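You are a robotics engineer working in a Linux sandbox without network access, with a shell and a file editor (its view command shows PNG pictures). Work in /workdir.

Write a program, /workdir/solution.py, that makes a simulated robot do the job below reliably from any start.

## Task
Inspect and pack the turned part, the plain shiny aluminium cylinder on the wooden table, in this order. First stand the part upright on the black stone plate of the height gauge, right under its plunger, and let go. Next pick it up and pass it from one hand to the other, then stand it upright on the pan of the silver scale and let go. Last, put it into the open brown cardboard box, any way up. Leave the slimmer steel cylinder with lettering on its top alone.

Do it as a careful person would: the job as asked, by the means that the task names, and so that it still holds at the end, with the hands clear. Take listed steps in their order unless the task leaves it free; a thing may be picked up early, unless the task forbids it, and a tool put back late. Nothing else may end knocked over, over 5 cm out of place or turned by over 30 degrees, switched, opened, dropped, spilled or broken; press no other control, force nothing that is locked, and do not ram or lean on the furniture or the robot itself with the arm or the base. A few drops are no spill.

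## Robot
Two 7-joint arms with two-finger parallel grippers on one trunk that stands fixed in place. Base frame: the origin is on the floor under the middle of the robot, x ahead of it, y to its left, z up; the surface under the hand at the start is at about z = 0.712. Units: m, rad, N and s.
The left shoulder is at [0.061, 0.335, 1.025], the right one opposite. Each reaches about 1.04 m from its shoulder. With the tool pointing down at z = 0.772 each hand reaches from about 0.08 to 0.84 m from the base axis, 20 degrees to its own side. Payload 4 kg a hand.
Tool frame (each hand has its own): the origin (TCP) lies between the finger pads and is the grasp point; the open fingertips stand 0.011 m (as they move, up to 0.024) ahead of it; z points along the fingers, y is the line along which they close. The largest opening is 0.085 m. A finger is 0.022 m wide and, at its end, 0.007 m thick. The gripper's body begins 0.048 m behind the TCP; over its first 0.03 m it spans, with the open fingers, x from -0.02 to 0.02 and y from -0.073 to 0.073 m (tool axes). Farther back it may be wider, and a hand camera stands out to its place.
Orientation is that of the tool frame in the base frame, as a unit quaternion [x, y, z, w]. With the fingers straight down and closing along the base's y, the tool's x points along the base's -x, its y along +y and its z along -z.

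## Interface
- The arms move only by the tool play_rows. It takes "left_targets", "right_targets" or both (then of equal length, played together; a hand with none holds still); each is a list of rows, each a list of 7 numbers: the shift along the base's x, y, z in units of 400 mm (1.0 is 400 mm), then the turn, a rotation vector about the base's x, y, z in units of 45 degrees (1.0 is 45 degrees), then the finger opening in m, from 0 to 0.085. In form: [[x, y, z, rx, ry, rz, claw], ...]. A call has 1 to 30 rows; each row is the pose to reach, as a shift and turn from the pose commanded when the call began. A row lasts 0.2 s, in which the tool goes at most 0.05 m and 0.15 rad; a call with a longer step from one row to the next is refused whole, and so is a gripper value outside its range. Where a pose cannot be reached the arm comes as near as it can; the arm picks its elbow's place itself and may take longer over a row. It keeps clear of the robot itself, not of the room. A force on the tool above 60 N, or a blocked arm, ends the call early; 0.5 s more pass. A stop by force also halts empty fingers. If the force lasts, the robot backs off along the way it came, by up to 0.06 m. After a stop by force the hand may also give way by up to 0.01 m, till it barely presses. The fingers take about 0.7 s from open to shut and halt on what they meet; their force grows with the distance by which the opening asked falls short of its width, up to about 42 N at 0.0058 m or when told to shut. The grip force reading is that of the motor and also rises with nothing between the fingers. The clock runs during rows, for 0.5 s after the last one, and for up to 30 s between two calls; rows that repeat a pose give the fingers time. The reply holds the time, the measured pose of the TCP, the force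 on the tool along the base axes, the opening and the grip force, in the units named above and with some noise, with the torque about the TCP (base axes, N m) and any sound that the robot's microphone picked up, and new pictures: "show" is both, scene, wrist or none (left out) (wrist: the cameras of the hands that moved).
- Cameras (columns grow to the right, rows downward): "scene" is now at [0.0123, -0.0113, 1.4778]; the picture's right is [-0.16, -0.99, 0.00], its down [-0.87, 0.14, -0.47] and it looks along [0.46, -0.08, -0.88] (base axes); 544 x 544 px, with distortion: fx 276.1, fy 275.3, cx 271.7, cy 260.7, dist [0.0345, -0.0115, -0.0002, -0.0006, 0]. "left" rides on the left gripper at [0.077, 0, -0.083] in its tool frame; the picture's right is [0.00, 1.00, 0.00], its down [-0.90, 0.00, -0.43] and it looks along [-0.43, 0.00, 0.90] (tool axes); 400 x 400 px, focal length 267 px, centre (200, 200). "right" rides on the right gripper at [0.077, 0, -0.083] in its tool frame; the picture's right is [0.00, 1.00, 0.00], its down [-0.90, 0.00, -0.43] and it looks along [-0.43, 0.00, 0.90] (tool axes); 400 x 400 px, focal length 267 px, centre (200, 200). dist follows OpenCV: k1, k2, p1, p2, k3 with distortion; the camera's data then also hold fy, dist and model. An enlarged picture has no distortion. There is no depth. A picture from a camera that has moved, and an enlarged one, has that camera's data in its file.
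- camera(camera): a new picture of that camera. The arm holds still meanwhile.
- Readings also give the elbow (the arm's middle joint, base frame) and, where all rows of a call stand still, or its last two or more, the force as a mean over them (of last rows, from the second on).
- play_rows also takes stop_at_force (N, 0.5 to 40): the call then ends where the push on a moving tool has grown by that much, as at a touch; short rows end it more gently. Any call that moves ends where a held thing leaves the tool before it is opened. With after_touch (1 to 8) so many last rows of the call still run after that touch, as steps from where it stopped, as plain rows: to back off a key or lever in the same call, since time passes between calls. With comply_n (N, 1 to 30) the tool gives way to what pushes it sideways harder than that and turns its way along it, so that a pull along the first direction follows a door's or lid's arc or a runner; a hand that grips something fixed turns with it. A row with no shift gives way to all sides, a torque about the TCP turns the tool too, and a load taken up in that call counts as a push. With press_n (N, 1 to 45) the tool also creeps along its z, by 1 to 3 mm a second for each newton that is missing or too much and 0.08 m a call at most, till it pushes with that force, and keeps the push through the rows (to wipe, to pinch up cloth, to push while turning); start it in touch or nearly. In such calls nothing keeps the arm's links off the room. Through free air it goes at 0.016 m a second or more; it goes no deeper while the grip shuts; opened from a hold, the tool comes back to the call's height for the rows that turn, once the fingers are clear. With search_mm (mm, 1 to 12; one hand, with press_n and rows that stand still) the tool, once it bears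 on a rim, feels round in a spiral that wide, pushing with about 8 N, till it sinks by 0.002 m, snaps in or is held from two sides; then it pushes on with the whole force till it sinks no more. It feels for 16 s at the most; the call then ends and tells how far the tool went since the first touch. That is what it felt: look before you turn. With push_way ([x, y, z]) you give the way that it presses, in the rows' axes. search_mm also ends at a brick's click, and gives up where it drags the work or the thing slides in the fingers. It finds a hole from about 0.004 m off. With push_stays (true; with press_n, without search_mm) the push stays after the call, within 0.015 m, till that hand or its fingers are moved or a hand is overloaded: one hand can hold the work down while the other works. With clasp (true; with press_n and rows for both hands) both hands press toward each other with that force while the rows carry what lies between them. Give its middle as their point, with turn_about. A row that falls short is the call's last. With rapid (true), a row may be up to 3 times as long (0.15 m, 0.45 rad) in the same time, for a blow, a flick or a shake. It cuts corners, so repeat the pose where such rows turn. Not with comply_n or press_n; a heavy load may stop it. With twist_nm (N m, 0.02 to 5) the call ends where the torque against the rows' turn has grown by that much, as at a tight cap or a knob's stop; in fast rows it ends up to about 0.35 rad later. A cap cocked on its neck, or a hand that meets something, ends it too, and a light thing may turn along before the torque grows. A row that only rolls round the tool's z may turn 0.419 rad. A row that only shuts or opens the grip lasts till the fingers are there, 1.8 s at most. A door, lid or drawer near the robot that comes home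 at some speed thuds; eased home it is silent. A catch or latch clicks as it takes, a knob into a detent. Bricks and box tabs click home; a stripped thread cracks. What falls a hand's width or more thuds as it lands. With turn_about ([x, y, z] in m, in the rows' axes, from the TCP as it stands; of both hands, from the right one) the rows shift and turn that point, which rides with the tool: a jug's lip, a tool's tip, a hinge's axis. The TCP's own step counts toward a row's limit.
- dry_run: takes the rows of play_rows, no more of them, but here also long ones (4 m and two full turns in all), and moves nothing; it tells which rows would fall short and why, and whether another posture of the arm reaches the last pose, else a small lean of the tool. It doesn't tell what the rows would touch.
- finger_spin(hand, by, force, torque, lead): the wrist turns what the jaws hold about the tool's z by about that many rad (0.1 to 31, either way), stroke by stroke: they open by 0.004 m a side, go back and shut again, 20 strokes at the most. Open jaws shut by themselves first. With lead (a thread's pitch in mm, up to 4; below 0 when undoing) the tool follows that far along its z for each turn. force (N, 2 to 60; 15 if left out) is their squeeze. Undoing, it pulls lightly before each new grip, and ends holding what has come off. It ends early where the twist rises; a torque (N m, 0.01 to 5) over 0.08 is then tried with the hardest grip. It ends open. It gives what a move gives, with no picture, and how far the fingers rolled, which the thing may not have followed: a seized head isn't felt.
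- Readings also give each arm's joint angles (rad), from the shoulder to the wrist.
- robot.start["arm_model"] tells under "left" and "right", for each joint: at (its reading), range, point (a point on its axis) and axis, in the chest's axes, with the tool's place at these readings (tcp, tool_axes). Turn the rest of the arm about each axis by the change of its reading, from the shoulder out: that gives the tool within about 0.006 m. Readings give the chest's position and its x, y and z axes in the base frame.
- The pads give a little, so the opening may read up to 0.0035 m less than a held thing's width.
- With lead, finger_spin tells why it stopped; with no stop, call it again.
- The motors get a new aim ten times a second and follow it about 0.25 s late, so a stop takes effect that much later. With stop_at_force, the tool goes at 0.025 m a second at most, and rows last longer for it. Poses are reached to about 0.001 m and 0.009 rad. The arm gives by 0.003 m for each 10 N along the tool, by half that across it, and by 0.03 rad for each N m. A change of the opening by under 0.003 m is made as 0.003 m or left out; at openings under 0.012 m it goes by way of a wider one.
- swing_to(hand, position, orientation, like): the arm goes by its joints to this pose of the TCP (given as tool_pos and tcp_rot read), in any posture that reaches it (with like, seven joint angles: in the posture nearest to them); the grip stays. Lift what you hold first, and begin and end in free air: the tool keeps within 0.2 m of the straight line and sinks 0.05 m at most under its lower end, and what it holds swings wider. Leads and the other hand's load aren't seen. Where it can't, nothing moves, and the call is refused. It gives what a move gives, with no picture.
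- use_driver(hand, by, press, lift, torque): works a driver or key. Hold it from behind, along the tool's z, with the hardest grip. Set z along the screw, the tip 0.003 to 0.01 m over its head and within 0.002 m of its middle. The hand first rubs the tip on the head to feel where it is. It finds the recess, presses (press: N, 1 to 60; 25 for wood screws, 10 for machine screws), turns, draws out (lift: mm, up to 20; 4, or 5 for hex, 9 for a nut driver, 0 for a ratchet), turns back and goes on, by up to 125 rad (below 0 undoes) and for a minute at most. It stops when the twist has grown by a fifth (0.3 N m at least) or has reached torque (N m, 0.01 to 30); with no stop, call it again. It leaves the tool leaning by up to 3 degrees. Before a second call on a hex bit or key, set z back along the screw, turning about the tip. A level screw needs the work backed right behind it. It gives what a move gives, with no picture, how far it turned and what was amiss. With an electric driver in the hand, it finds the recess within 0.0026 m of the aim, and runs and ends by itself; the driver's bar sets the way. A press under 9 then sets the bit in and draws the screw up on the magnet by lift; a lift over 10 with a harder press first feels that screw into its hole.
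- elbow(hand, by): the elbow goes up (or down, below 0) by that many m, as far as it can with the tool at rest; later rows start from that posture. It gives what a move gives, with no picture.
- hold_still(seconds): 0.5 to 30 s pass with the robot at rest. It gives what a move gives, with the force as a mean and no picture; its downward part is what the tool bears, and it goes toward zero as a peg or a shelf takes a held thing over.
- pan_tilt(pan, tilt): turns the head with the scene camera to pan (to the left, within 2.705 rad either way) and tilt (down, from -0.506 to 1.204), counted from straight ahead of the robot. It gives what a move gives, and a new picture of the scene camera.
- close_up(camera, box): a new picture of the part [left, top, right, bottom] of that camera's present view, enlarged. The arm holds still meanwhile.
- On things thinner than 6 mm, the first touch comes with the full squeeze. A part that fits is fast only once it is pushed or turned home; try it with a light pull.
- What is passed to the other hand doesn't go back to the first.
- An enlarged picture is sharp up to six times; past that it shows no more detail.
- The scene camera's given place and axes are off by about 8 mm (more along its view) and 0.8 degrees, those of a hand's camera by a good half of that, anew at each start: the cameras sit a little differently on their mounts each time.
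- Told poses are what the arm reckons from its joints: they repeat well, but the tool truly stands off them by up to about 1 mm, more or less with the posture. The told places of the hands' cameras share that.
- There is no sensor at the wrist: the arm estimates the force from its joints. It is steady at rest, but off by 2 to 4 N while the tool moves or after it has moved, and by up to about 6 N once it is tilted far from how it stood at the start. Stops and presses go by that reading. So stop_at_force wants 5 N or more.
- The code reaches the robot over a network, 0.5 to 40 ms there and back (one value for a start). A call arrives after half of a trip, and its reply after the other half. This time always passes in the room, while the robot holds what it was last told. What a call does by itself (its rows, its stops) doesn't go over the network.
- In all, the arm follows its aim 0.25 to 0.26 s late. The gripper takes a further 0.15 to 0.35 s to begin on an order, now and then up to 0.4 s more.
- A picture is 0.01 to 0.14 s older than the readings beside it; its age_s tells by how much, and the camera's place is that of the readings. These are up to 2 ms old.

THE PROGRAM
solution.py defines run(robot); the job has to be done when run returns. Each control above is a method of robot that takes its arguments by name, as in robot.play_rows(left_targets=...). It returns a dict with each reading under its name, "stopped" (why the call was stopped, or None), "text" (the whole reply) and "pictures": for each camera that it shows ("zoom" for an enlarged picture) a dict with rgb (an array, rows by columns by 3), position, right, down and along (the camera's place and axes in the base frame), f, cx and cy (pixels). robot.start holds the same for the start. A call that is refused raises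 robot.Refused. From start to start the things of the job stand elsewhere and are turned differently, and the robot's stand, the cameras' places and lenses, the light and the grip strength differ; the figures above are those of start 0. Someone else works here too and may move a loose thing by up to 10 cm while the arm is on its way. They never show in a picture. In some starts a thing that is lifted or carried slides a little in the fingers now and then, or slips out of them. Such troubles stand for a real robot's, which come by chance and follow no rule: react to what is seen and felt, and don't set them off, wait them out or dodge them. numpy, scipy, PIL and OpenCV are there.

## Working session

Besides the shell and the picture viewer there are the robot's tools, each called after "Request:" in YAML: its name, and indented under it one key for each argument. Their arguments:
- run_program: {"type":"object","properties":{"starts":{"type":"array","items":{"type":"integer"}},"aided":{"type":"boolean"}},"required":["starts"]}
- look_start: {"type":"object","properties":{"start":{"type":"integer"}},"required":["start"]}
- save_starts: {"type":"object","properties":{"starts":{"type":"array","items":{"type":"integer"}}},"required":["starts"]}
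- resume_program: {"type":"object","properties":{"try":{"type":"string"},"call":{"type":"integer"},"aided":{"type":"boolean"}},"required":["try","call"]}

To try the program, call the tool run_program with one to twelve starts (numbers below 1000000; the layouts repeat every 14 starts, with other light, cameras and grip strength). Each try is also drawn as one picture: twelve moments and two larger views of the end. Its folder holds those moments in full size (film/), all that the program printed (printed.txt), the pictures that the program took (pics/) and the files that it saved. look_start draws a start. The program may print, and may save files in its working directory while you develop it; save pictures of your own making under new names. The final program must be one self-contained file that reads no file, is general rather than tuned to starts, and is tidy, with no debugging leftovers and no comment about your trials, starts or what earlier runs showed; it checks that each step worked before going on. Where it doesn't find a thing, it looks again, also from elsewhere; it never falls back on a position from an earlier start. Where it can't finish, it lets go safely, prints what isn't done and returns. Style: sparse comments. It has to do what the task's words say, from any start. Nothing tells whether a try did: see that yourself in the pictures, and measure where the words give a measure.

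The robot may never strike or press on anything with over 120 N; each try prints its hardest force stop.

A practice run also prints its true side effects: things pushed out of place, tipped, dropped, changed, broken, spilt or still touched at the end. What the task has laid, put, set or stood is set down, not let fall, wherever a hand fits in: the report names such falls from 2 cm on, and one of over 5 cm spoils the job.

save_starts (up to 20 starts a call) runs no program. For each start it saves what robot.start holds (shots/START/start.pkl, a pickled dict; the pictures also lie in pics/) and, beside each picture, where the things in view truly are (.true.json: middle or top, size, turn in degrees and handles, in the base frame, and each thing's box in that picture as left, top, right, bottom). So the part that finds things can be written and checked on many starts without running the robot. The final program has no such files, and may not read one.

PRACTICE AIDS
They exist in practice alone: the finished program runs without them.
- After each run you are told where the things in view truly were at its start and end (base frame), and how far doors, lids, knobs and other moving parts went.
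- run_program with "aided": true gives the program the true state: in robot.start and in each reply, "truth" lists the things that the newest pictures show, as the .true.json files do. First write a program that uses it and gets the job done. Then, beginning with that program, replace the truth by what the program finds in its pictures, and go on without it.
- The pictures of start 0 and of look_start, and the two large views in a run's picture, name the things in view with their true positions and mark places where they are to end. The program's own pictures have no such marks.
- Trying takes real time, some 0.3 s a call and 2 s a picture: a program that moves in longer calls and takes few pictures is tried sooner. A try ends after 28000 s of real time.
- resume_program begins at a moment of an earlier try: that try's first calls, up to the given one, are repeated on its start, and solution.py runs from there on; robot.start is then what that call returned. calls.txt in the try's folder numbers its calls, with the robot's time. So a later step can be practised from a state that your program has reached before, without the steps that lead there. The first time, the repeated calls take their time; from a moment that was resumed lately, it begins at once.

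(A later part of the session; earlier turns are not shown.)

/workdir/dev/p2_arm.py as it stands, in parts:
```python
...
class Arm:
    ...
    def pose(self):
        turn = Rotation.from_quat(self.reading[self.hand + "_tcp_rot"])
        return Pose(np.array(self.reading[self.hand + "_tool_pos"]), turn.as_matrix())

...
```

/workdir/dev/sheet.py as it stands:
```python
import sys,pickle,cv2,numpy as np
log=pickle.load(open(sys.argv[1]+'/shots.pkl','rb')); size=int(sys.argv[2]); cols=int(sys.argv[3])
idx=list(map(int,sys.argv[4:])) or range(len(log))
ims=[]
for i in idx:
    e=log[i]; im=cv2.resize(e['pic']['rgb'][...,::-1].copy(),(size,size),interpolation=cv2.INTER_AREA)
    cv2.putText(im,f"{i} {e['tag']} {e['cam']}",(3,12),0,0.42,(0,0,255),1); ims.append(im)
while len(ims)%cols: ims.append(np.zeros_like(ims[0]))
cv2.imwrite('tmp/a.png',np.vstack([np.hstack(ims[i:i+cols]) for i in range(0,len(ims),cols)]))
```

Request:
run_program:
  starts: [2,3,4,7,8,9,10,11,13,14,15,19]
  aided: true

```text
start 2: the program ran to its end; ended at 216 s after 167 calls; force stops 0; side effects: none; picture: runs/009_start2/film.png
truly, at the start (base frame, m): turned aluminium part middle [0.389, 0.088, 0.746], turned 89.0 degrees; measuring spot top [0.705, 0.206, 0.752], turned 180.0 degrees; bench scale pan top [0.69, -0.212, 0.73], turned 180.0 degrees; small shipping box middle [0.325, -0.085, 0.751], turned 141.0 degrees; zero button middle [0.692, 0.218, 0.89], slid to -0.0 (shut 0.0, open 0.004); steel setting master middle [0.35, 0.186, 0.746], turned 180.0 degrees; gauge plunger middle [0.71, 0.206, 0.831], slid to -0.0 (shut 0.0, open 0.01); height gauge middle [0.67, 0.206, 0.832], turned 180.0 degrees; bench scale tare button middle [0.635, -0.108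, 0.731], slid to -0.0 (shut 0.0, open 0.002)
truly, at the end (base frame, m): turned aluminium part middle [0.324, -0.084, 0.75], turned 14.0 degrees; measuring spot top [0.705, 0.206, 0.752], turned 180.0 degrees; bench scale pan top [0.69, -0.212, 0.73], turned 180.0 degrees; small shipping box middle [0.325, -0.085, 0.751], turned 141.0 degrees
truly, parts that move: zero button slides from 0 (shut) to 4 (open) mm: -0 at the start, -0 to -0 on the way, -0 at the end; gauge plunger slides from 0 (shut) to 10 (open) mm: -0 at the start, -0 to 0.8 on the way, -0 at the end; bench scale tare button slides from 0 (shut) to 2 (open) mm: -0 at the start, -0 to -0 on the way, -0 at the end
DONE

start 3: the program ran to its end; ended at 253 s after 183 calls; force stops 0; side effects: none; picture: runs/009_start3/film.png
truly, at the start (base frame, m): turned aluminium part middle [0.375, 0.069, 0.746], turned 5.0 degrees; measuring spot top [0.705, 0.236, 0.752], turned 180.0 degrees; bench scale pan top [0.69, -0.182, 0.73], turned 180.0 degrees; small shipping box middle [0.442, -0.278, 0.751], turned -157.0 degrees; zero button middle [0.692, 0.248, 0.89], slid to -0.0 (shut 0.0, open 0.004); gauge plunger middle [0.71, 0.236, 0.831], slid to -0.0 (shut 0.0, open 0.01); height gauge middle [0.67, 0.236, 0.832], turned 180.0 degrees; steel setting master middle [0.35, 0.216, 0.746], turned 180.0 degrees; bench scale middle [0.69, -0.164, 0.721], turned 180.0 degrees; bench scale tare button middle [0.635, -0.078, 0.731], slid to -0.0 (shut 0.0, open 0.002)
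truly, at the end (base frame, m): turned aluminium part middle [0.685, -0.143, 0.764], turned -81.0 degrees; measuring spot top [0.705, 0.236, 0.752], turned 180.0 degrees; bench scale pan top [0.69, -0.182, 0.73], turned 180.0 degrees; small shipping box middle [0.442, -0.278, 0.751], turned -157.0 degrees; bench scale middle [0.69, -0.164, 0.721], turned 180.0 degrees; bench scale tare button middle [0.635, -0.078, 0.731], slid to -0.0 (shut 0.0, open 0.002); height gauge middle [0.67, 0.236, 0.832], turned 180.0 degrees; steel setting master middle [0.35, 0.216, 0.746], turned 180.0 degrees
truly, parts that move: zero button slides from 0 (shut) to 4 (open) mm: -0 at the start, -0 to -0 on the way, -0 at the end; gauge plunger slides from 0 (shut) to 10 (open) mm: -0 at the start, -0 to 0.8 on the way, -0 at the end; bench scale tare button slides from 0 (shut) to 2 (open) mm: -0 at the start, -0 to -0 on the way, -0 at the end
Trying again: the part did not come to rest where it should
Trying again: the part slipped out of the right hand
TROUBLE the part came loose in the right hand None stopped in row 1 (right hand): the held thing left the tool; the commanded pose is now the measured one

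start 4: the program crashed; ended at 270 s after 194 calls; force stops 0; side effects: part was dropped, not set down; picture: runs/009_start4/film.png
truly, at the start (base frame, m): turned aluminium part middle [0.418, -0.076, 0.746], turned 132.0 degrees; measuring spot top [0.685, 0.22, 0.752], turned -180.0 degrees; bench scale pan top [0.67, -0.198, 0.73], turned 180.0 degrees; small shipping box middle [0.425, -0.354, 0.751], turned -23.0 degrees; steel setting master middle [0.33, 0.2, 0.746], turned 180.0 degrees; bench scale tare button middle [0.615, -0.094, 0.731], slid to -0.0 (shut 0.0, open 0.002); height gauge middle [0.65, 0.22, 0.832], turned -180.0 degrees; bench scale middle [0.67, -0.18, 0.721], turned 180.0 degrees
truly, at the end (base frame, m): turned aluminium part middle [0.521, -0.201, 0.745], turned 90.0 degrees; measuring spot top [0.685, 0.22, 0.752], turned -180.0 degrees; bench scale pan top [0.67, -0.198, 0.73], turned 180.0 degrees; small shipping box middle [0.425, -0.354, 0.751], turned -23.0 degrees
truly, parts that move: bench scale tare button slides from 0 (shut) to 2 (open) mm: -0 at the start, -0 to -0 on the way, -0 at the end; zero button slides from 0 (shut) to 4 (open) mm: -0 at the start, -0 to -0 on the way, -0 at the end; gauge plunger slides from 0 (shut) to 10 (open) mm: -0 at the start, -0 to 0.8 on the way, -0 at the end
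Trying again: the part has slid in the left hand
Trying again: the part slipped out of the right hand
Traceback (most recent call last):
  File "solution.py", line 829, in attempt
    return step()
  File "solution.py", line 790, in pack
    self.bring(arm, floor, box.yaw + np.radians([90, -90, 75, 105, -75, -105]), 0.049)
    ~~~~~~~~~~^^^^^^^^^^^^^^^^^^^^^^^^^^^^^^^^^^^^^^^^^^^^^^^^^^^^^^^^^^^^^^^^^^^^^^^^
  File "solution.py", line 711, in bring
    self.carry(arm, goal, path[-1].R, 0.02)
    ~~~~~~~~~~^^^^^^^^^^^^^^^^^^^^^^^^^^^^^
  File "solution.py", line 654, in carry
    arm.move(Pose(pose.p + pose.R @ (hold - arm.hold), pose.R), step=0.02, turn=0.1)
    ~~~~~~~~^^^^^^^^^^^^^^^^^^^^^^^^^^^^^^^^^^^^^^^^^^^^^^^^^^^^^^^^^^^^^^^^^^^^^^^^
  File "solution.py", line 336, in move
    stopped = self.play(rows, **options)
  File "solution.py", line 316, in play
    raise Slipped("the part slipped out of the %s hand" % self.hand)
<run_path>.Slipped: the part slipped out of the right hand

During handling of the above exception, another exception occurred:

Traceback (most recent call last):
  File "solution.py", line 847, in run
    job.run()
    ~~~~~~~^^
  File "solution.py", line 840, in run
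    self.attempt(step, 6)
    ~~~~~~~~~~~~^^^^^^^^^
  File "solution.py", line 835, in attempt
    self.prepare()
    ~~~~~~~~~~~~^^
  File "solution.py", line 732, in prepare
    self.look_round()
    ~~~~~~~~~~~~~~~^^
  File "solution.py", line 729, in look_round
    self.eyes.survey(self.left, self.right)
    ~~~~~~~~~~~~~~~~^^^^^^^^^^^^^^^^^^^^^^^
  File "solution.py", line 426, in survey
    if self.tilt>20: raise RuntimeError('lying')
                     ^^^^^^^^^^^^^^^^^^^^^^^^^^^
RuntimeError: lying

start 7: the program ran to its end; ended at 277 s after 204 calls; force stops 0; side effects: none; picture: runs/009_start7/film.png
truly, at the start (base frame, m): turned aluminium part middle [0.497, -0.051, 0.746], turned -179.0 degrees; measuring spot top [0.724, 0.12, 0.752], turned 180.0 degrees; bench scale pan top [0.709, -0.298, 0.73], turned 180.0 degrees; small shipping box middle [0.383, -0.327, 0.751], turned 91.0 degrees; steel setting master middle [0.369, 0.1, 0.746], turned 180.0 degrees; zero button middle [0.711, 0.132, 0.89], slid to -0.0 (shut 0.0, open 0.004); gauge plunger middle [0.729, 0.12, 0.831], slid to -0.0 (shut 0.0, open 0.01); bench scale middle [0.709, -0.28, 0.721], turned 180.0 degrees; bench scale tare button middle [0.654, -0.194, 0.731], slid to -0.0 (shut 0.0, open 0.002); height gauge middle [0.689, 0.12, 0.832], turned 180.0 degrees
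truly, at the end (base frame, m): turned aluminium part middle [0.383, -0.327, 0.75], turned 80.0 degrees; measuring spot top [0.724, 0.12, 0.752], turned 180.0 degrees; bench scale pan top [0.709, -0.298, 0.73], turned 180.0 degrees; small shipping box middle [0.383, -0.327, 0.751], turned 91.0 degrees
truly, parts that move: zero button slides from 0 (shut) to 4 (open) mm: -0 at the start, -0 to -0 on the way, -0 at the end; gauge plunger slides from 0 (shut) to 10 (open) mm: -0 at the start, -0 to 0.9 on the way, -0 at the end; bench scale tare button slides from 0 (shut) to 2 (open) mm: -0 at the start, -0 to -0 on the way, -0 at the end
Trying again: the part has slid in the left hand
DONE

start 8: the program ran to its end; ended at 347 s after 271 calls; force stops 0; side effects: none; picture: runs/009_start8/film.png
truly, at the start (base frame, m): turned aluminium part middle [0.726, -0.092, 0.746], turned -146.0 degrees; measuring spot top [0.887, 0.22, 0.752], turned 180.0 degrees; bench scale pan top [0.872, -0.198, 0.73], turned 180.0 degrees; small shipping box middle [0.441, -0.146, 0.751], turned -172.0 degrees; steel setting master middle [0.532, 0.2, 0.746], turned 180.0 degrees
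truly, at the end (base frame, m): turned aluminium part middle [0.441, -0.145, 0.75], turned -157.0 degrees; measuring spot top [0.887, 0.22, 0.752], turned 180.0 degrees; bench scale pan top [0.872, -0.198, 0.73], turned 180.0 degrees; small shipping box middle [0.441, -0.146, 0.751], turned -172.0 degrees
truly, parts that move: bench scale tare button slides from 0 (shut) to 2 (open) mm: -0 at the start, -0 to -0 on the way, -0 at the end; zero button slides from 0 (shut) to 4 (open) mm: -0 at the start, -0 to -0 on the way, -0 at the end; gauge plunger slides from 0 (shut) to 10 (open) mm: -0 at the start, -0 to 0.8 on the way, -0 at the end
Trying again: the part slipped out of the left hand
Trying again: the part slipped out of the left hand
Trying again: the part slipped out of the left hand
DONE

start 9: the program ran to its end; ended at 322 s after 252 calls; force stops 0; side effects: none; picture: runs/009_start9/film.png
truly, at the start (base frame, m): turned aluminium part middle [0.389, -0.009, 0.746], turned 121.0 degrees; measuring spot top [0.755, 0.098, 0.752], turned -180.0 degrees; bench scale pan top [0.74, -0.32, 0.73], turned 180.0 degrees; small shipping box middle [0.445, -0.276, 0.751], turned -63.0 degrees; steel setting master middle [0.4, 0.078, 0.746], turned 180.0 degrees; zero button middle [0.742, 0.11, 0.89], slid to -0.0 (shut 0.0, open 0.004); bench scale tare button middle [0.685, -0.216, 0.731], slid to -0.0 (shut 0.0, open 0.002); gauge plunger middle [0.76, 0.098, 0.831], slid to -0.0 (shut 0.0, open 0.01); bench scale middle [0.74, -0.302, 0.721], turned 180.0 degrees; height gauge middle [0.72, 0.098, 0.832], turned -180.0 degrees
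truly, at the end (base frame, m): turned aluminium part middle [0.446, -0.275, 0.75], turned 42.0 degrees; measuring spot top [0.755, 0.098, 0.752], turned -180.0 degrees; bench scale pan top [0.74, -0.32, 0.73], turned -180.0 degrees; small shipping box middle [0.445, -0.276, 0.751], turned -63.0 degrees
truly, parts that move: zero button slides from 0 (shut) to 4 (open) mm: -0 at the start, -0 to -0 on the way, -0 at the end; bench scale tare button slides from 0 (shut) to 2 (open) mm: -0 at the start, -0 to -0 on the way, -0 at the end; gauge plunger slides from 0 (shut) to 10 (open) mm: -0 at the start, -0 to 0.8 on the way, -0 at the end
Trying again: the part did not come to rest where it should
Trying again: the part has slid in the right hand
DONE

start 10: the program ran to its end; ended at 55 s after 40 calls; force stops 0; side effects: none; picture: runs/009_start10/film.png
truly, at the start (base frame, m): turned aluminium part middle [0.401, -0.086, 0.746], turned 76.0 degrees; measuring spot top [0.755, 0.115, 0.752], turned -180.0 degrees; bench scale pan top [0.74, -0.303, 0.73], turned 180.0 degrees; small shipping box middle [0.438, -0.324, 0.751], turned -59.0 degrees; steel setting master middle [0.4, 0.095, 0.746], turned 180.0 degrees; gauge plunger middle [0.76, 0.115, 0.831], slid to -0.0 (shut 0.0, open 0.01)
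truly, at the end (base frame, m): turned aluminium part middle [0.481, -0.015, 0.746], turned 75.0 degrees; measuring spot top [0.755, 0.115, 0.752], turned -180.0 degrees; bench scale pan top [0.74, -0.303, 0.73], turned 180.0 degrees; small shipping box middle [0.438, -0.324, 0.751], turned -59.0 degrees; steel setting master middle [0.4, 0.095, 0.746], turned 180.0 degrees; bench scale tare button middle [0.685, -0.199, 0.731], slid to -0.0 (shut 0.0, open 0.002); height gauge middle [0.72, 0.115, 0.832], turned -180.0 degrees; bench scale middle [0.74, -0.285, 0.721], turned 180.0 degrees
truly, parts that move: gauge plunger slides from 0 (shut) to 10 (open) mm: -0 at the start, -0 to -0 on the way, -0 at the end; bench scale tare button slides from 0 (shut) to 2 (open) mm: -0 at the start, -0 to -0 on the way, -0 at the end; zero button slides from 0 (shut) to 4 (open) mm: -0 at the start, -0 to -0 on the way, -0 at the end
Trying again: the part has slid in the left hand
TROUBLE the part came loose in the right hand None stopped in row 1 (left hand): the held thing left the tool; the commanded pose is now the measured one

start 11: the program ran to its end; ended at 269 s after 209 calls; force stops 0; side effects: none; picture: runs/009_start11/film.png
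truly, at the start (base frame, m): turned aluminium part middle [0.691, 0.118, 0.746], turned 179.0 degrees; measuring spot top [0.805, 0.252, 0.752], turned 180.0 degrees; bench scale pan top [0.79, -0.166, 0.73], turned 180.0 degrees; small shipping box middle [0.495, -0.216, 0.751], turned 173.0 degrees; steel setting master middle [0.45, 0.232, 0.746], turned 180.0 degrees; bench scale tare button middle [0.735, -0.062, 0.731], slid to -0.0 (shut 0.0, open 0.002); bench scale middle [0.79, -0.148, 0.721], turned 180.0 degrees; zero button middle [0.792, 0.264, 0.89], slid to -0.0 (shut 0.0, open 0.004)
truly, at the end (base frame, m): turned aluminium part middle [0.495, -0.216, 0.75], turned 152.0 degrees; measuring spot top [0.805, 0.252, 0.752], turned 180.0 degrees; bench scale pan top [0.79, -0.166, 0.73], turned 180.0 degrees; small shipping box middle [0.495, -0.216, 0.751], turned 173.0 degrees; steel setting master middle [0.45, 0.232, 0.746], turned 180.0 degrees
truly, parts that move: bench scale tare button slides from 0 (shut) to 2 (open) mm: -0 at the start, -0 to -0 on the way, -0 at the end; zero button slides from 0 (shut) to 4 (open) mm: -0 at the start, -0 to -0 on the way, -0 at the end; gauge plunger slides from 0 (shut) to 10 (open) mm: -0 at the start, -0 to 0.8 on the way, -0 at the end
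Trying again: the part did not come to rest where it should
DONE

start 13: the program ran to its end; ended at 216 s after 168 calls; force stops 0; side effects: none; picture: runs/009_start13/film.png
truly, at the start (base frame, m): turned aluminium part middle [0.45, -0.044, 0.746], turned -140.0 degrees; measuring spot top [0.717, 0.22, 0.752], turned 180.0 degrees; bench scale pan top [0.702, -0.198, 0.73], turned 180.0 degrees; small shipping box middle [0.307, -0.445, 0.751], turned 81.0 degrees; steel setting master middle [0.362, 0.2, 0.746], turned 180.0 degrees; bench scale tare button middle [0.647, -0.094, 0.731], slid to -0.0 (shut 0.0, open 0.002); height gauge middle [0.682, 0.22, 0.832], turned 180.0 degrees; bench scale middle [0.702, -0.18, 0.721], turned 180.0 degrees
truly, at the end (base frame, m): turned aluminium part middle [0.307, -0.446, 0.75], turned -87.0 degrees; measuring spot top [0.717, 0.22, 0.752], turned 180.0 degrees; bench scale pan top [0.702, -0.198, 0.73], turned 180.0 degrees; small shipping box middle [0.307, -0.445, 0.751], turned 81.0 degrees
truly, parts that move: bench scale tare button slides from 0 (shut) to 2 (open) mm: -0 at the start, -0 to -0 on the way, -0 at the end; zero button slides from 0 (shut) to 4 (open) mm: -0 at the start, -0 to -0 on the way, -0 at the end; gauge plunger slides from 0 (shut) to 10 (open) mm: -0 at the start, -0 to 0.8 on the way, -0 at the end
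DONE

start 14: the program ran to its end; ended at 319 s after 242 calls; force stops 0; side effects: none; picture: runs/009_start14/film.png
truly, at the start (base frame, m): turned aluminium part middle [0.387, 0.115, 0.746], turned 160.0 degrees; measuring spot top [0.65, 0.32, 0.752], turned 180.0 degrees; bench scale pan top [0.635, -0.098, 0.73], turned 180.0 degrees; small shipping box middle [0.371, -0.329, 0.751], turned -114.0 degrees; zero button middle [0.637, 0.332, 0.89], slid to -0.0 (shut 0.0, open 0.004); height gauge middle [0.615, 0.32, 0.832], turned 180.0 degrees; bench scale tare button middle [0.58, 0.006, 0.731], slid to -0.0 (shut 0.0, open 0.002); steel setting master middle [0.295, 0.3, 0.746], turned 180.0 degrees; bench scale middle [0.635, -0.08, 0.721], turned 180.0 degrees
truly, at the end (base frame, m): turned aluminium part middle [0.372, -0.33, 0.75], turned -17.0 degrees; measuring spot top [0.65, 0.32, 0.752], turned 180.0 degrees; bench scale pan top [0.635, -0.098, 0.73], turned 180.0 degrees; small shipping box middle [0.371, -0.329, 0.751], turned -114.0 degrees; steel setting master middle [0.295, 0.3, 0.746], turned 180.0 degrees; height gauge middle [0.615, 0.32, 0.832], turned 180.0 degrees
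truly, parts that move: zero button slides from 0 (shut) to 4 (open) mm: -0 at the start, -0 to -0 on the way, -0 at the end; bench scale tare button slides from 0 (shut) to 2 (open) mm: -0 at the start, -0 to -0 on the way, -0 at the end; gauge plunger slides from 0 (shut) to 10 (open) mm: -0 at the start, -0 to 0.8 on the way, -0 at the end
Trying again: the part slipped out of the left hand
DONE

start 15: the program ran to its end; ended at 218 s after 174 calls; force stops 0; side effects: none; picture: runs/009_start15/film.png
truly, at the start (base frame, m): turned aluminium part middle [0.603, -0.043, 0.746], turned -99.0 degrees; bench scale pan top [0.74, -0.113, 0.73], turned 180.0 degrees; small shipping box middle [0.402, -0.347, 0.751], turned -90.0 degrees; steel setting master middle [0.4, 0.285, 0.746], turned 180.0 degrees; bench scale tare button middle [0.685, -0.009, 0.731], slid to -0.0 (shut 0.0, open 0.002); height gauge middle [0.72, 0.305, 0.832], turned 180.0 degrees
truly, at the end (base frame, m): turned aluminium part middle [0.402, -0.348, 0.75], turned -68.0 degrees; measuring spot top [0.755, 0.305, 0.752], turned 180.0 degrees; bench scale pan top [0.74, -0.113, 0.73], turned 180.0 degrees; small shipping box middle [0.402, -0.347, 0.751], turned -90.0 degrees; steel setting master middle [0.4, 0.285, 0.746], turned 180.0 degrees
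truly, parts that move: bench scale tare button slides from 0 (shut) to 2 (open) mm: -0 at the start, -0 to -0 on the way, -0 at the end; zero button slides from 0 (shut) to 4 (open) mm: -0 at the start, -0 to -0 on the way, -0 at the end; gauge plunger slides from 0 (shut) to 10 (open) mm: -0 at the start, -0 to 0.9 on the way, -0 at the end
DONE

start 19: the program ran to its end; ended at 217 s after 170 calls; force stops 0; side effects: none; picture: runs/009_start19/film.png
truly, at the start (base frame, m): turned aluminium part middle [0.555, 0.156, 0.746], turned 138.0 degrees; measuring spot top [0.855, 0.374, 0.752], turned 180.0 degrees; bench scale pan top [0.84, -0.044, 0.73], turned 180.0 degrees; small shipping box middle [0.446, -0.223, 0.751], turned -128.0 degrees; steel setting master middle [0.5, 0.354, 0.746], turned 180.0 degrees; zero button middle [0.842, 0.386, 0.89], slid to -0.0 (shut 0.0, open 0.004)
truly, at the end (base frame, m): turned aluminium part middle [0.447, -0.223, 0.75], turned -38.0 degrees; measuring spot top [0.855, 0.374, 0.752], turned 180.0 degrees; bench scale pan top [0.84, -0.044, 0.73], turned 180.0 degrees; small shipping box middle [0.446, -0.223, 0.751], turned -128.0 degrees; steel setting master middle [0.5, 0.354, 0.746], turned 180.0 degrees
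truly, parts that move: zero button slides from 0 (shut) to 4 (open) mm: -0 at the start, -0 to -0 on the way, -0 at the end; bench scale tare button slides from 0 (shut) to 2 (open) mm: -0 at the start, -0 to -0 on the way, -0 at the end; gauge plunger slides from 0 (shut) to 10 (open) mm: -0 at the start, -0 to 0.8 on the way, -0 at the end
DONE
```

```bash
cd /workdir; for s in 4 3 10; do echo "=== $s"; grep -v "^{" runs/009_start$s/log.txt | sed 's/  */ /g; s/the commanded pose.*one//' | cut -c1-150; done | awk '{ if ($1=="hold") { print } else print }' | head -150
```

```text
=== 4
top grip left [ 90. -48.975] True 0.02 [ 0.5053 0.7724 -0.6374 1.3668 0.4712 1.1548 -0.3412]
grip 0.0648 34.3 [1.5 0.1 0.9]
hold left [ 0. -0.0005 0.0003] tilt 0 open 0.0648 F [ 1.2 0.2 -4.8] t 57.4 at [ 0.418 -0.0755 0.7767]
hold left [ 0.0002 0.0007 -0.0007] tilt 0 open 0.0648 F [-0.4 0.6 -5. ] t 58.6 at [ 0.4428 -0.0277 0.7777]
hold left [-0.0002 -0.0006 0.001 ] tilt 0 open 0.0648 F [ 0.5 0.3 -5.3] t 59.8 at [0.4692 0.0226 0.777 ]
hold left [-0.0004 -0. -0.0003] tilt 0 open 0.0648 F [ 0.7 0.3 -5.9] t 60.9 at [0.4934 0.073 0.7763]
hold left [0. 0.0001 0.0002] tilt 0 open 0.0648 F [ 0.6 -1.6 -5.7] t 62.1 at [0.52 0.1209 0.7768]
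hold left [ 0.0007 0.0001 -0. ] tilt 0 open 0.0648 F [ 0. -1.9 -5.4] t 63.3 at [0.5443 0.1709 0.777 ]
hold left [-0.0007 -0.0001 -0.0003] tilt 0 open 0.0648 F [ 1.2 -0.2 -5.3] t 64.4 at [0.5707 0.2191 0.7773]
hold left [ 0.0003 -0.0001 -0.0001] tilt 0 open 0.0648 F [ 1.3 -0.2 -4.7] t 69.2 at [0.5697 0.2211 0.7521]
set down True [-0. 0.001 0. ] [ 1.3 -0.2 -4.7]
side grip -45.0 [-0.9263 1.1491 -0.4652 2.3149 1.2187 -0.8267 0.4189]
grip 0.0648 33.2 [0.5 1.4 1.8]
hold left [0. 0. 0.] tilt 0 open 0.0648 F [0.5 1.4 1.8] t 88.5 at [0.57 0.221 0.752]
slid [-0.0004 0.0007 -0.0001] [ 0.6 1.4 -1.5]
confirm [-0.0005 0.001 0. ]
side grip -35.0 [-0.6777 1.1273 -0.4792 2.1697 0.8459 -0.8923 0.3862]
side grip -35.0 [-0.6777 1.1273 -0.4792 2.1697 0.8459 -0.8923 0.3862]
grip 0.0648 33.3 [0. 3.1 4.6]
hold left [0.001 0. 0. ] tilt 0 open 0.0648 F [0. 3.1 4.6] t 108.0 at [0.687 0.221 0.752]
slid [ 0.0002 0.0001 -0.0001] [2.1 2.7 2. ]
meeting [0.54 0.03 0.762] [-70. 62. 30.] [ 0.0081 0.8338 -0.6007 1.2211 -0.0606 1.141 -1.6279]
hold left [-0.0004 0.0006 -0.0249] tilt 0 open 0.0648 F [0.4 1.5 0.8] t 120.4 at [0.5694 0.2204 0.7769]
TROUBLE the part has slid in the left hand 120.4 118.9
hold left [-0.0001 0.0001 -0. ] tilt 0 open 0.0648 F [0.8 1.3 1.5] t 123.0 at [0.5691 0.2209 0.752 ]
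side grip -45.0 [-0.9281 1.1497 -0.4649 2.3174 1.2185 -0.8272 0.4222]
side grip -45.0 [-0.9281 1.1497 -0.4649 2.3174 1.2185 -0.8272 0.4222]
grip 0.0648 33.3 [-0.4 2.3 1.2]
hold left [0. 0. 0.] tilt 0 open 0.0648 F [-0.4 2.3 1.2] t 182.5 at [0.569 0.221 0.752]
slid [ 0.0002 0. -0.0001] [-0.5 2.5 -1. ]
meeting [0.54 0.03 0.787] [-70. 62. 30.] [ 0.0096 0.8091 -0.608 1.1821 -0.0644 1.1988 -1.6461]
hold left [-0.0001 0.0002 0.0003] tilt 0 open 0.0648 F [ 1.6 2.1 -4.7] t 190.2 at [0.5701 0.2198 0.7777]
hold left [-0.0001 -0.0004 -0.0001] tilt 0 open 0.0648 F [ 1.4 2.5 -5. ] t 191.3 at [0.5631 0.1724 0.7771]
hold left [-0.0004 0.0001 -0.0002] tilt 0 open 0.0648 F [ 0.8 2.3 -4.2] t 192.5 at [0.5554 0.1249 0.7772]
hold left [ 0.0005 0.0003 -0.0003] tilt 0 open 0.0648 F [ 1.8 2.7 -5.6] t 193.7 at [0.5475 0.0777 0.7763]
hold left [-0.0005 -0.0007 -0.0002] tilt 0 open 0.0648 F [-0.1 1.8 -3.5] t 194.8 at [0.5405 0.0307 0.7772]
hold left [-0.0002 0.0009 0.0009] tilt 0 open 0.0648 F [ 1.6 2.9 -3.9] t 195.6 at [0.5392 0.0291 0.7871]
hold left [ 0. 0. -0.001] tilt 0 open 0.0648 F [ 1.6 2.9 -3.9] t 195.6 at [0.539 0.03 0.788]
both 0.0648 [-0.9 -0.3 1.1] [1.5, 3.0, -4.3]
hold right [-0.0001 -0.0003 0.0006] tilt 0 open 0.0648 F [ 0.6 -0.4 -1.6] t 206.2 at [0.5391 0.0303 0.7874]
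hold right [ 0.0004 -0.0002 -0.001 ] tilt 0 open 0.0648 F [ 0.4 -0.3 0.1] t 207.2 at [0.5396 0.0302 0.755 ]
hold right [0.0003 0.0007 0.0004] tilt 0 open 0.0648 F [ 0.4 2.2 -0.5] t 208.4 at [ 0.5597 -0.0077 0.7556]
hold right [-0.0005 -0.0007 -0. ] tilt 0 open 0.0648 F [-0.1 0.6 -0.4] t 209.5 at [ 0.5835 -0.0463 0.754 ]
hold right [ 0.0013 0.0003 -0.0004] tilt 1 open 0.0648 F [ 0. -1. 1.3] t 210.7 at [ 0.6037 -0.0843 0.7554]
hold right [-0. -0.0004 0.0001] tilt 0 open 0.0648 F [-0.1 0.5 1.3] t 211.9 at [ 0.627 -0.1216 0.7549]
hold right [0.0004 0.0006 0.0003] tilt 0 open 0.0648 F [0.3 0.4 1.3] t 213.1 at [ 0.6476 -0.1606 0.7547]
hold right [ 0.0004 -0.0002 -0.0007] tilt 1 open 0.0648 F [ 0.8 -0.9 2.5] t 214.2 at [ 0.6706 -0.1978 0.7557]
hold right [-0.0001 -0.0002 0.0009] tilt 0 open 0.0648 F [-0.7 -1.8 2.5] t 219.7 at [ 0.6701 -0.1978 0.7291]
set down True [ 0. -0. 0.] [-0.7 -1.8 2.5]
confirm [ 0. -0. 0.]
top grip right [90. 12.6909] True 0.02 [ 0.0008 0.9191 -0.5505 0.9308 0.4367 1.3886 -0.2201]
grip 0.0648 33.8 [-0.9 2.6 0.5]
hold right [ 0.0002 -0.0009 0.0004] tilt 0 open 0.0648 F [ 0.9 0.4 -5.3] t 251.5 at [ 0.6698 -0.1981 0.8146]
hold right [-0.0005 -0.0009 -0.0005] tilt 0 open 0.0648 F [ 1. 0.1 -5.8] t 252.6 at [ 0.6295 -0.2241 0.8155]
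STOPPED stopped in row 3 (right hand): the held thing left the tool;  0.0276
TROUBLE the part slipped out of the right hand 235.7 254.0
=== 3
top grip left [ 90. -40.2293] True 0.02 [ 0.1121 0.5723 -0.8485 1.8426 0.5176 0.9638 -0.4859]
grip 0.0648 32.5 [ 2. -1.6 0.9]
hold left [ 0. -0.0002 0.0001] tilt 0 open 0.0648 F [ 0.6 -0.9 -5.3] t 56.7 at [0.375 0.0692 0.8249]
hold left [-0.0001 -0. -0.0006] tilt 0 open 0.0648 F [-0.2 -0.8 -4.5] t 57.9 at [0.4111 0.096 0.8256]
hold left [-0.0004 -0.0005 0.0002] tilt 0 open 0.0648 F [ 1.3 -1.2 -5.6] t 59.0 at [0.4464 0.1255 0.8248]
hold left [ 0.0005 0.0004 -0.0006] tilt 1 open 0.0648 F [ 0.2 -2.4 -5.6] t 60.2 at [0.4825 0.1526 0.8246]
hold left [-0.0001 -0.0008 -0.0048] tilt 1 open 0.0643 F [ 0.3 -0.7 -4.4] t 61.4 at [0.5181 0.1798 0.8248]
hold left [ 0.0009 0.001 -0.0004] tilt 1 open 0.0643 F [ 0.9 -1.1 -5.2] t 62.6 at [0.5541 0.208 0.8244]
hold left [-0.0005 -0.0003 -0.0003] tilt 1 open 0.0643 F [ 0.4 -0.7 -5. ] t 63.9 at [0.5905 0.2363 0.8253]
hold left [-0.0004 -0.0006 0.0007] tilt 0 open 0.0643 F [ 0.5 -0.5 -2.2] t 70.6 at [0.5894 0.2356 0.7513]
set down True [-0.001 -0.001 0. ] [ 0.5 -0.5 -2.2]
side grip -45.0 [-0.9304 1.1348 -0.4727 2.2431 1.2899 -0.7977 0.3066]
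grip 0.0643 32.4 [0. 1. 2.3]
hold left [0. 0. 0.] tilt 0 open 0.0643 F [0. 1. 2.3] t 92.2 at [0.589 0.235 0.752]
slid [-0.0002 0.0005 -0.0001] [ 0. -0.2 -0.8]
confirm [-0.0005 0. 0. ]
side grip -35.0 [-0.6951 1.1245 -0.484 2.0947 0.9116 -0.8347 0.3039]
side grip -35.0 [-0.6951 1.1245 -0.484 2.0947 0.9116 -0.8347 0.3039]
grip 0.0648 33.1 [1.1 0.7 2. ]
hold left [0. 0. 0.] tilt 0 open 0.0648 F [1.1 0.7 2. ] t 111.9 at [0.707 0.236 0.752]
slid [ 0.0001 -0.0004 0.0007] [1.9 0.4 0.6]
meeting [0.54 0.03 0.762] [-70. 62. 30.] [ 0.0081 0.8339 -0.6006 1.2201 -0.0607 1.1417 -1.6278]
hold left [-0.0005 -0. -0.0005] tilt 0 open 0.0648 F [ 1.2 0.1 -4.9] t 125.5 at [0.5905 0.236 0.7775]
hold left [0.0005 0.0002 0.0001] tilt 0 open 0.0648 F [ 1.1 0.6 -4.2] t 126.7 at [0.5775 0.1838 0.7769]
hold left [-0.0003 0.0004 -0.0022] tilt 0 open 0.0643 F [ 1.1 0.7 -5. ] t 127.8 at [0.5653 0.1326 0.7772]
hold left [-0.0006 -0.0012 -0.0007] tilt 0 open 0.0643 F [-0.3 1.4 -5.1] t 129.0 at [0.5526 0.0812 0.7767]
hold left [ 0.0008 0.0004 -0. ] tilt 0 open 0.0643 F [ 0. 2.5 -5.6] t 130.2 at [0.5402 0.0306 0.777 ]
hold left [0.0001 0.0002 0.0004] tilt 0 open 0.0643 F [ 0.6 2.2 -4.7] t 131.3 at [0.5389 0.0298 0.7586]
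hold left [0. 0. 0.] tilt 0 open 0.0643 F [ 0.6 2.2 -4.7] t 131.3 at [0.539 0.03 0.759]
both 0.0648 [-0.6 -0.7 1.1] [0.0, 1.8, -4.6]
hold right [-0.0002 -0.0003 -0.0008] tilt 0 open 0.0648 F [-0.6 1.3 -2.3] t 142.0 at [0.5392 0.0303 0.7598]
hold right [ 0.0003 -0.0004 0.0009] tilt 0 open 0.0648 F [-0.4 2. -2.1] t 142.8 at [0.5377 0.0294 0.7541]
hold right [ 0.0003 -0.0006 -0.0009] tilt 1 open 0.0648 F [-1.4 0.4 -0.4] t 144.0 at [ 0.5637 -0.0044 0.7549]
hold right [-0.0003 -0.0001 -0.0003] tilt 1 open 0.0648 F [0.2 1.1 0.3] t 145.2 at [ 0.5903 -0.0409 0.7553]
hold right [-0.0001 -0. 0.0008] tilt 0 open 0.0648 F [-1.8 2.8 -0.2] t 146.3 at [ 0.6141 -0.076 0.7552]
hold right [ 0.0001 -0.0002 -0. ] tilt 1 open 0.0648 F [-1.1 1.7 0.2] t 147.5 at [ 0.6389 -0.1108 0.755 ]
hold right [-0. 0.0002 -0.0003] tilt 1 open 0.0648 F [-3. 1.4 -1.1] t 148.7 at [ 0.665 -0.1472 0.7543]
hold right [ 0.0007 -0. -0.0004] tilt 1 open 0.0648 F [-1.7 1.9 -1. ] t 149.9 at [ 0.6903 -0.182 0.7554]
hold right [-0.0004 -0.0004 0.0009] tilt 0 open 0.0648 F [-3.8 -1.5 7.1] t 155.4 at [ 0.6914 -0.1826 0.7291]
set down False [ 0.001 -0.001 0. ] [-3.8 -1.5 7.1]
TROUBLE the part did not come to rest where it should 140.5 155.4
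hold right [0. 0. 0.] tilt 0 open 0.0648 F [-3.7 -1.3 7. ] t 156.2 at [ 0.691 -0.183 0.73 ]
top grip right [90. 13.5645] True 0.02 [ 0.0551 0.9859 -0.5249 0.7932 0.4347 1.4435 -0.1867]
grip 0.0648 32.9 [0. 0.8 1.1]
hold right [0. 0.0005 0. ] tilt 0 open 0.0648 F [-0.1 0. -7.5] t 226.0 at [ 0.691 -0.1825 0.755 ]
hold right [-0.0001 -0.0007 0.0001] tilt 0 open 0.0648 F [-0.7 -0.3 -5.8] t 226.8 at [ 0.6911 -0.1823 0.7549]
hold right [-0.0001 0. -0.0008] tilt 1 open 0.0648 F [-0.9 -0.8 -5.4] t 227.6 at [ 0.6901 -0.182 0.7548]
hold right [-0.0003 0.0003 0.0008] tilt 0 open 0.0648 F [ 0.6 1.3 -3.3] t 232.3 at [ 0.6903 -0.1823 0.7292]
set down True [0. 0. 0.] [ 0.6 1.3 -3.3]
confirm [0. 0. 0.]
top grip right [90. 13.6711] True 0.02 [ 0.0578 0.98 -0.5257 0.7856 0.4328 1.4562 -0.1846]
grip 0.0648 33.4 [-0.3 0.5 0.4]
STOPPED stopped in row 5 (right hand): the held thing left the tool;  0.0
TROUBLE the part slipped out of the right hand 242.1 252.5
STOPPED stopped in row 1 (right hand): the held thing left the tool;  0.0
=== 10
top grip left [ 90. -51.0113] True 0.02 [ 0.5361 0.7663 -0.6416 1.3806 0.4723 1.149 -0.3457]
grip 0.0648 19.9 [ 2. -2.2 1.8]
hold left [ 0.0004 -0.0003 -0.0003] tilt 0 open 0.0648 F [ 0.5 1.3 -4.7] t 52.6 at [ 0.4006 -0.0857 0.7773]
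hold left [ 0. 0. -0.0001] tilt 0 open 0.0648 F [ 2. -1. -4.1] t 53.8 at [ 0.441 -0.053 0.7771]
hold left [-0.001 0.0041 -0.0686] tilt 0 open 0.0648 F [ 0.1 -0.6 2.6] t 55.0 at [ 0.482 -0.0201 0.7806]
TROUBLE the part has slid in the left hand 55.0 37.3
STOPPED stopped in row 1 (left hand): the held thing left the tool;  0.0852
```

```bash
cd /workdir; cat > dev/brief.py <<'E'
import sys,re,numpy as np
for d in sys.argv[1:]:
    print('===',d); prev=None
    for l in open(d+'/log.txt'):
        l=re.sub(r' +',' ',l.strip()); l=re.sub('the commanded pose.*one','',l)
        if l.startswith('hold'):
            v=np.array(l.split('[')[1].split(']')[0].split(),float); tilt=int(l.split('tilt ')[1].split()[0])
            if np.linalg.norm(v)>0.002 or tilt>2: print('  ',l[:140])
            prev=l
        elif l.startswith(('TROUBLE','STOPPED','MOVED','set down False','take again','refused')):
            if l.startswith('STOPPED') and prev: print('   (last',prev.split(' t ')[1],')')
            print('  ',l[:140])
E
python3 dev/brief.py runs/009_start{8,14,7,9,11,2,13,15,19}; grep -h "^grip" runs/009_start*/log.txt | awk '{print $3}' | tr '\n' ' '
```

```text
=== runs/009_start8
   STOPPED stopped in row 4 (left hand): the held thing left the tool;  0.0
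   TROUBLE the part slipped out of the left hand 50.4 34.2
   STOPPED stopped in row 4 (left hand): the held thing left the tool;  0.0
   TROUBLE the part slipped out of the left hand 97.8 83.1
   STOPPED stopped in row 4 (left hand): the held thing left the tool;  0.0231
   TROUBLE the part slipped out of the left hand 145.4 130.0
=== runs/009_start14
   hold left [ 0.0003 -0.0006 -0.0058] tilt 0 open 0.0645 F [-1.6 -1.4 -7.8] t 61.5 at [0.5107 0.2846 0.7758]
   (last 120.8 at [0.4944 0.1702 0.7769] )
   STOPPED stopped in row 3 (left hand): the held thing left the tool;  0.0521
   TROUBLE the part slipped out of the left hand 122.2 115.7
   refused it found no way there; nothing moved
=== runs/009_start7
   hold left [-0.0005 0.0005 -0.0027] tilt 0 open 0.0649 F [ 0.1 0.8 -5. ] t 59.5 at [0.6095 0.1205 0.7767]
   hold left [0.002 0.001 0. ] tilt 0 open 0.0645 F [2.9 3.4 3.9] t 83.2 at [0.609 0.121 0.752]
   hold left [-0.0016 0.0007 -0.0257] tilt 0 open 0.0645 F [3.6 1.9 1.8] t 115.1 at [0.6086 0.1203 0.7777]
   TROUBLE the part has slid in the left hand 115.1 113.5
=== runs/009_start9
   hold left [ 0.0008 -0.0003 -0.0033] tilt 0 open 0.0643 F [-1.1 1.2 -5.4] t 64.5 at [0.6392 0.0983 0.7553]
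   hold left [-0. 0.0007 -0.0021] tilt 0 open 0.0643 F [ 1.4 3.6 -9. ] t 119.2 at [ 0.633 -0.0427 0.7771]
   set down False [0.001 0. 0. ] [-0.5 -0.6 5.2]
   TROUBLE the part did not come to rest where it should 131.0 145.4
   hold right [-0.0003 -0.0001 -0.0279] tilt 0 open 0.0648 F [ 0.8 -2.6 2.2] t 213.5 at [ 0.7413 -0.3199 0.7579]
   TROUBLE the part has slid in the right hand 201.8 213.5
=== runs/009_start11
   hold left [ 0.0008 0.0008 -0.0034] tilt 0 open 0.0644 F [ 0.2 0.1 -10.5] t 114.6 at [0.6752 0.1552 0.7764]
   set down False [ 0.001 -0.001 0. ] [-2.1 1.6 6. ]
   TROUBLE the part did not come to rest where it should 129.2 144.3
   hold right [-0.0012 0.0001 -0.0019] tilt 1 open 0.0647 F [ 0.4 -1. -5.6] t 243.2 at [ 0.6442 -0.1921 0.8159]
=== runs/009_start2
   refused it found no way there; nothing moved
=== runs/009_start13
   hold left [ 0.0001 -0.0004 -0.0042] tilt 0 open 0.0644 F [ 0.5 -0.2 -6.4] t 124.7 at [0.5699 0.0304 0.7782]
   hold right [ 0.0004 0.0002 -0.0035] tilt 0 open 0.0648 F [ 1. 1.7 -4.6] t 197.4 at [ 0.3066 -0.4452 0.7195]
=== runs/009_start15
   MOVED part [0.054 0.003 0. ] tcp [0.5691 0.3547 0.8104] t 79.2
   take again [0.054 0.003 0. ]
   set down False [0.001 0. 0. ] [-1.1 -0.5 3. ]
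=== runs/009_start19
   set down False [0.001 0. 0. ] [2. 0.4 3.4]
   hold right [-0.0004 0.0002 -0.0022] tilt 1 open 0.0648 F [ 0.3 0.3 -6.1] t 191.4 at [ 0.4954 -0.1992 0.8152]
19.9 31.6 31.5 31.5 31.2 31.5 25.8 25.5 25.4 25.8 24.5 24.8 24.6 24.4 25.4 25.0 21.0 21.4 20.9 21.0 31.8 31.7 31.4 31.4 34.8 34.7 34.4 34.7 32.5 32.4 33.1 32.9 33.4 34.3 33.2 33.3 33.3 33.8 43.3 43.2 43.0 43.4 43.6 28.8 28.9 28.9 28.8 28.9 28.3 28.8 27.9 27.7 27.5 27.7 28.3 27.6 
```

```bash
cd /workdir; sed 's/  */ /g; s/the commanded pose.*one//' runs/009_start8/log.txt | cut -c1-170 | head -30; sed -n 28,40p runs/009_start8/calls.txt | cut -c1-200; python3 dev/sheet.py runs/009_start8 250 6 1 2 3 6 7 8 9 10 11 21 22 23
```

```text
{'part': array([ 0.726 , -0.092 , 0.5934, 0.712 ]), 'gauge': array([0.852, 0.22 , 0. , 0.712]), 'scale': array([ 0.872, -0.18 , 0. , 0.712]), 'box': array([ 0.441 , -0.14
top grip left [ 60. -32.6816] True 0.02 [ 0.2591 0.8852 -0.5859 1.3426 0.8261 0.5909 -0.5721]
grip 0.0647 28.8 [ 0.4 -2.1 -3.1]
STOPPED stopped in row 4 (left hand): the held thing left the tool;  0.0
TROUBLE the part slipped out of the left hand 50.4 34.2
{'gauge': array([0.852, 0.22 , 0. , 0.712]), 'scale': array([ 0.872, -0.18 , 0. , 0.712]), 'box': array([ 0.441 , -0.146 , 0.1396, 0.712 ]), 'master': array([0.532, 0.2 ,
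top grip left [ 60. -32.7034] True 0.02 [ 0.2613 0.8876 -0.5847 1.3366 0.8226 0.593 -0.5676]
grip 0.0647 28.9 [-1.3 -0.1 -0.5]
STOPPED stopped in row 4 (left hand): the held thing left the tool;  0.0
TROUBLE the part slipped out of the left hand 97.8 83.1
{'gauge': array([0.852, 0.22 , 0. , 0.712]), 'scale': array([ 0.872, -0.18 , 0. , 0.712]), 'box': array([ 0.441 , -0.146 , 0.1396, 0.712 ]), 'master': array([0.532, 0.2 ,
top grip left [ 60. -32.6473] True 0.02 [ 0.2643 0.8929 -0.582 1.3232 0.8147 0.5978 -0.5578]
grip 0.0647 28.9 [ 0.1 -0.4 -0.9]
STOPPED stopped in row 4 (left hand): the held thing left the tool;  0.0231
TROUBLE the part slipped out of the left hand 145.4 130.0
{'gauge': array([0.852, 0.22 , 0. , 0.712]), 'scale': array([ 0.872, -0.18 , 0. , 0.712]), 'box': array([ 0.441 , -0.146 , 0.1396, 0.712 ]), 'master': array([0.532, 0.2 ,
top grip left [ 60. -32.6952] True 0.02 [ 0.2734 0.904 -0.5764 1.295 0.7985 0.608 -0.5375]
grip 0.0647 28.8 [-1.2 -0.7 -1.3]
hold left [ 0.0007 -0.0006 0.0004] tilt 0 open 0.0647 F [-0.7 -1.3 -7.4] t 193.6 at [ 0.7353 -0.0984 0.7776]
hold left [0.0001 0.001 0.0001] tilt 0 open 0.0647 F [ 0.1 -2.5 -6.7] t 195.5 at [ 0.7409 -0.045 0.7769]
hold left [ 0. -0.0011 -0.0006] tilt 0 open 0.0647 F [-0.3 -1.6 -6.2] t 196.8 at [0.747 0.0081 0.7766]
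hold left [-0.0007 0.0002 -0.0002] tilt 0 open 0.0647 F [ 0.5 -1.6 -7.1] t 198.9 at [0.7537 0.0618 0.7762]
hold left [ 0.0003 0.0007 -0.0002] tilt 0 open 0.0647 F [-0.2 -0.5 -8.1] t 200.8 at [0.7597 0.1133 0.7772]
hold left [-0.0001 -0.0003 0.0004] tilt 0 open 0.0647 F [-0.2 -0.8 -7.2] t 202.1 at [0.7651 0.1663 0.7766]
hold left [0.0005 0.0003 0.0001] tilt 0 open 0.0647 F [-1. -2.6 -6.3] t 203.3 at [0.7725 0.2207 0.7779]
hold left [-0.0008 -0.0003 0.0001] tilt 0 open 0.0647 F [-0.3 -0.7 -2.8] t 208.2 at [0.7718 0.2193 0.7519]
set down True [-0.001 -0.001 0. ] [-0.3 -0.7 -2.8]
side grip -35.0 [-0.5876 1.1344 -0.4882 1.9107 0.9114 -0.7463 0.1694]
grip 0.0647 28.9 [-0.6 -0.3 -1.6]
hold left [0. 0. 0.] tilt 0 open 0.0647 F [-0.6 -0.3 -1.6] t 219.5 at [0.773 0.219 0.752]
28 45.7 s play_rows
29 45.7 s camera
30 48.7 s play_rows
31 50.4 s play_rows
32 51.2 s play_rows
33 52.3 s play_rows
34 53.7 s play_rows
35 55.6 s play_rows
36 60.1 s play_rows
37 61.6 s play_rows
38 66.3 s swing_to
39 67.0 s play_rows
40 68.0 s pan_tilt
```

View /workdir/tmp/a.png

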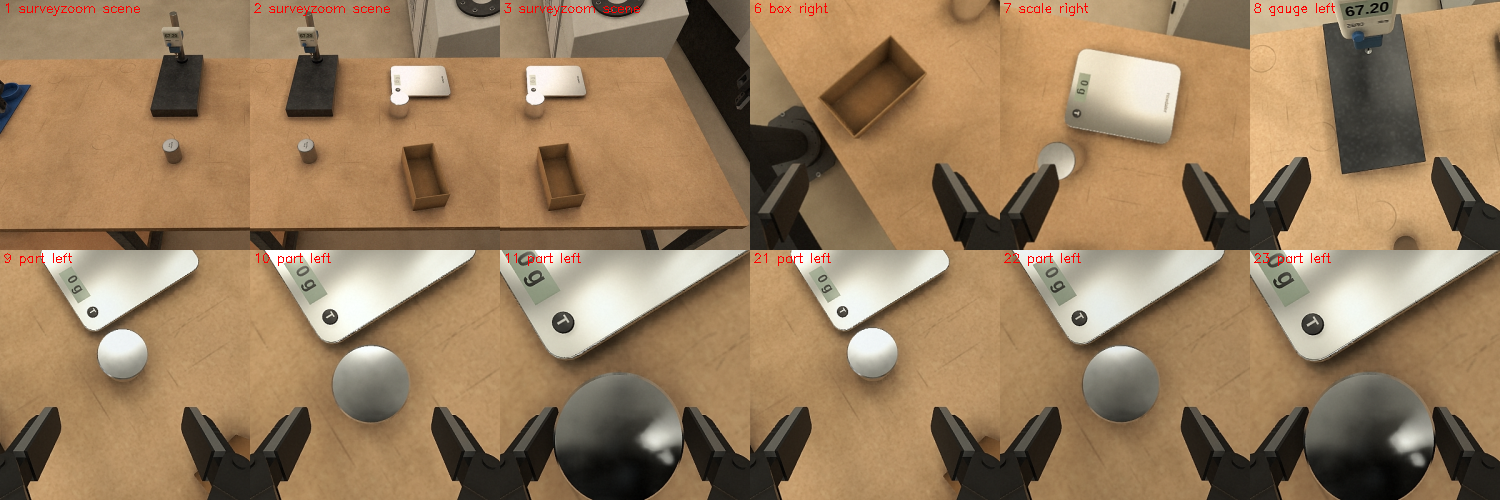

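```bash
cd /workdir; python3 - <<'E'
import pickle
log=pickle.load(open('runs/009_start4/shots.pkl','rb'))
print(len(log))
for e in log[-1:]+log[-4:-3]:
    print(e['tag'],[t for t in e['truth'] if 'turned' in t['name']])
E
tail -22 runs/009_start4/calls.txt | tr '\n' ';'; n=$(python3 -c "import pickle;print(len(pickle.load(open('runs/009_start4/shots.pkl','rb'))))"); python3 dev/sheet.py runs/009_start4 400 4 $((n-7)) $((n-4)) $((n-3)) $((n-1))
```

```text
73
park [{'name': 'turned aluminium part', 'centre': [0.521, -0.201, 0.745], 'size': [0.065, 0.065, 0.068], 'yaw': 90.0, 'tilt': 90, 'foot_top_z': [0.699, 0.79]}]
surveyzoom [{'name': 'turned aluminium part', 'centre': [0.521, -0.201, 0.745], 'size': [0.065, 0.065, 0.068], 'yaw': 90.0, 'tilt': 90, 'foot_top_z': [0.699, 0.79]}]
173 247.6 s camera;174 249.8 s play_rows;175 251.5 s play_rows;176 251.5 s camera;177 252.6 s play_rows;178 252.7 s camera;179 254.0 s play_rows;180 254.8 s play_rows;181 256.7 s play_rows;182 261.2 s play_rows;183 262.5 s play_rows;184 263.3 s play_rows;185 264.4 s play_rows;186 267.9 s swing_to;187 268.6 s play_rows;188 269.7 s pan_tilt;189 269.7 s camera;190 269.7 s close_up;191 269.8 s close_up;192 269.8 s close_up;193 269.9 s camera;194 269.9 s camera;
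```

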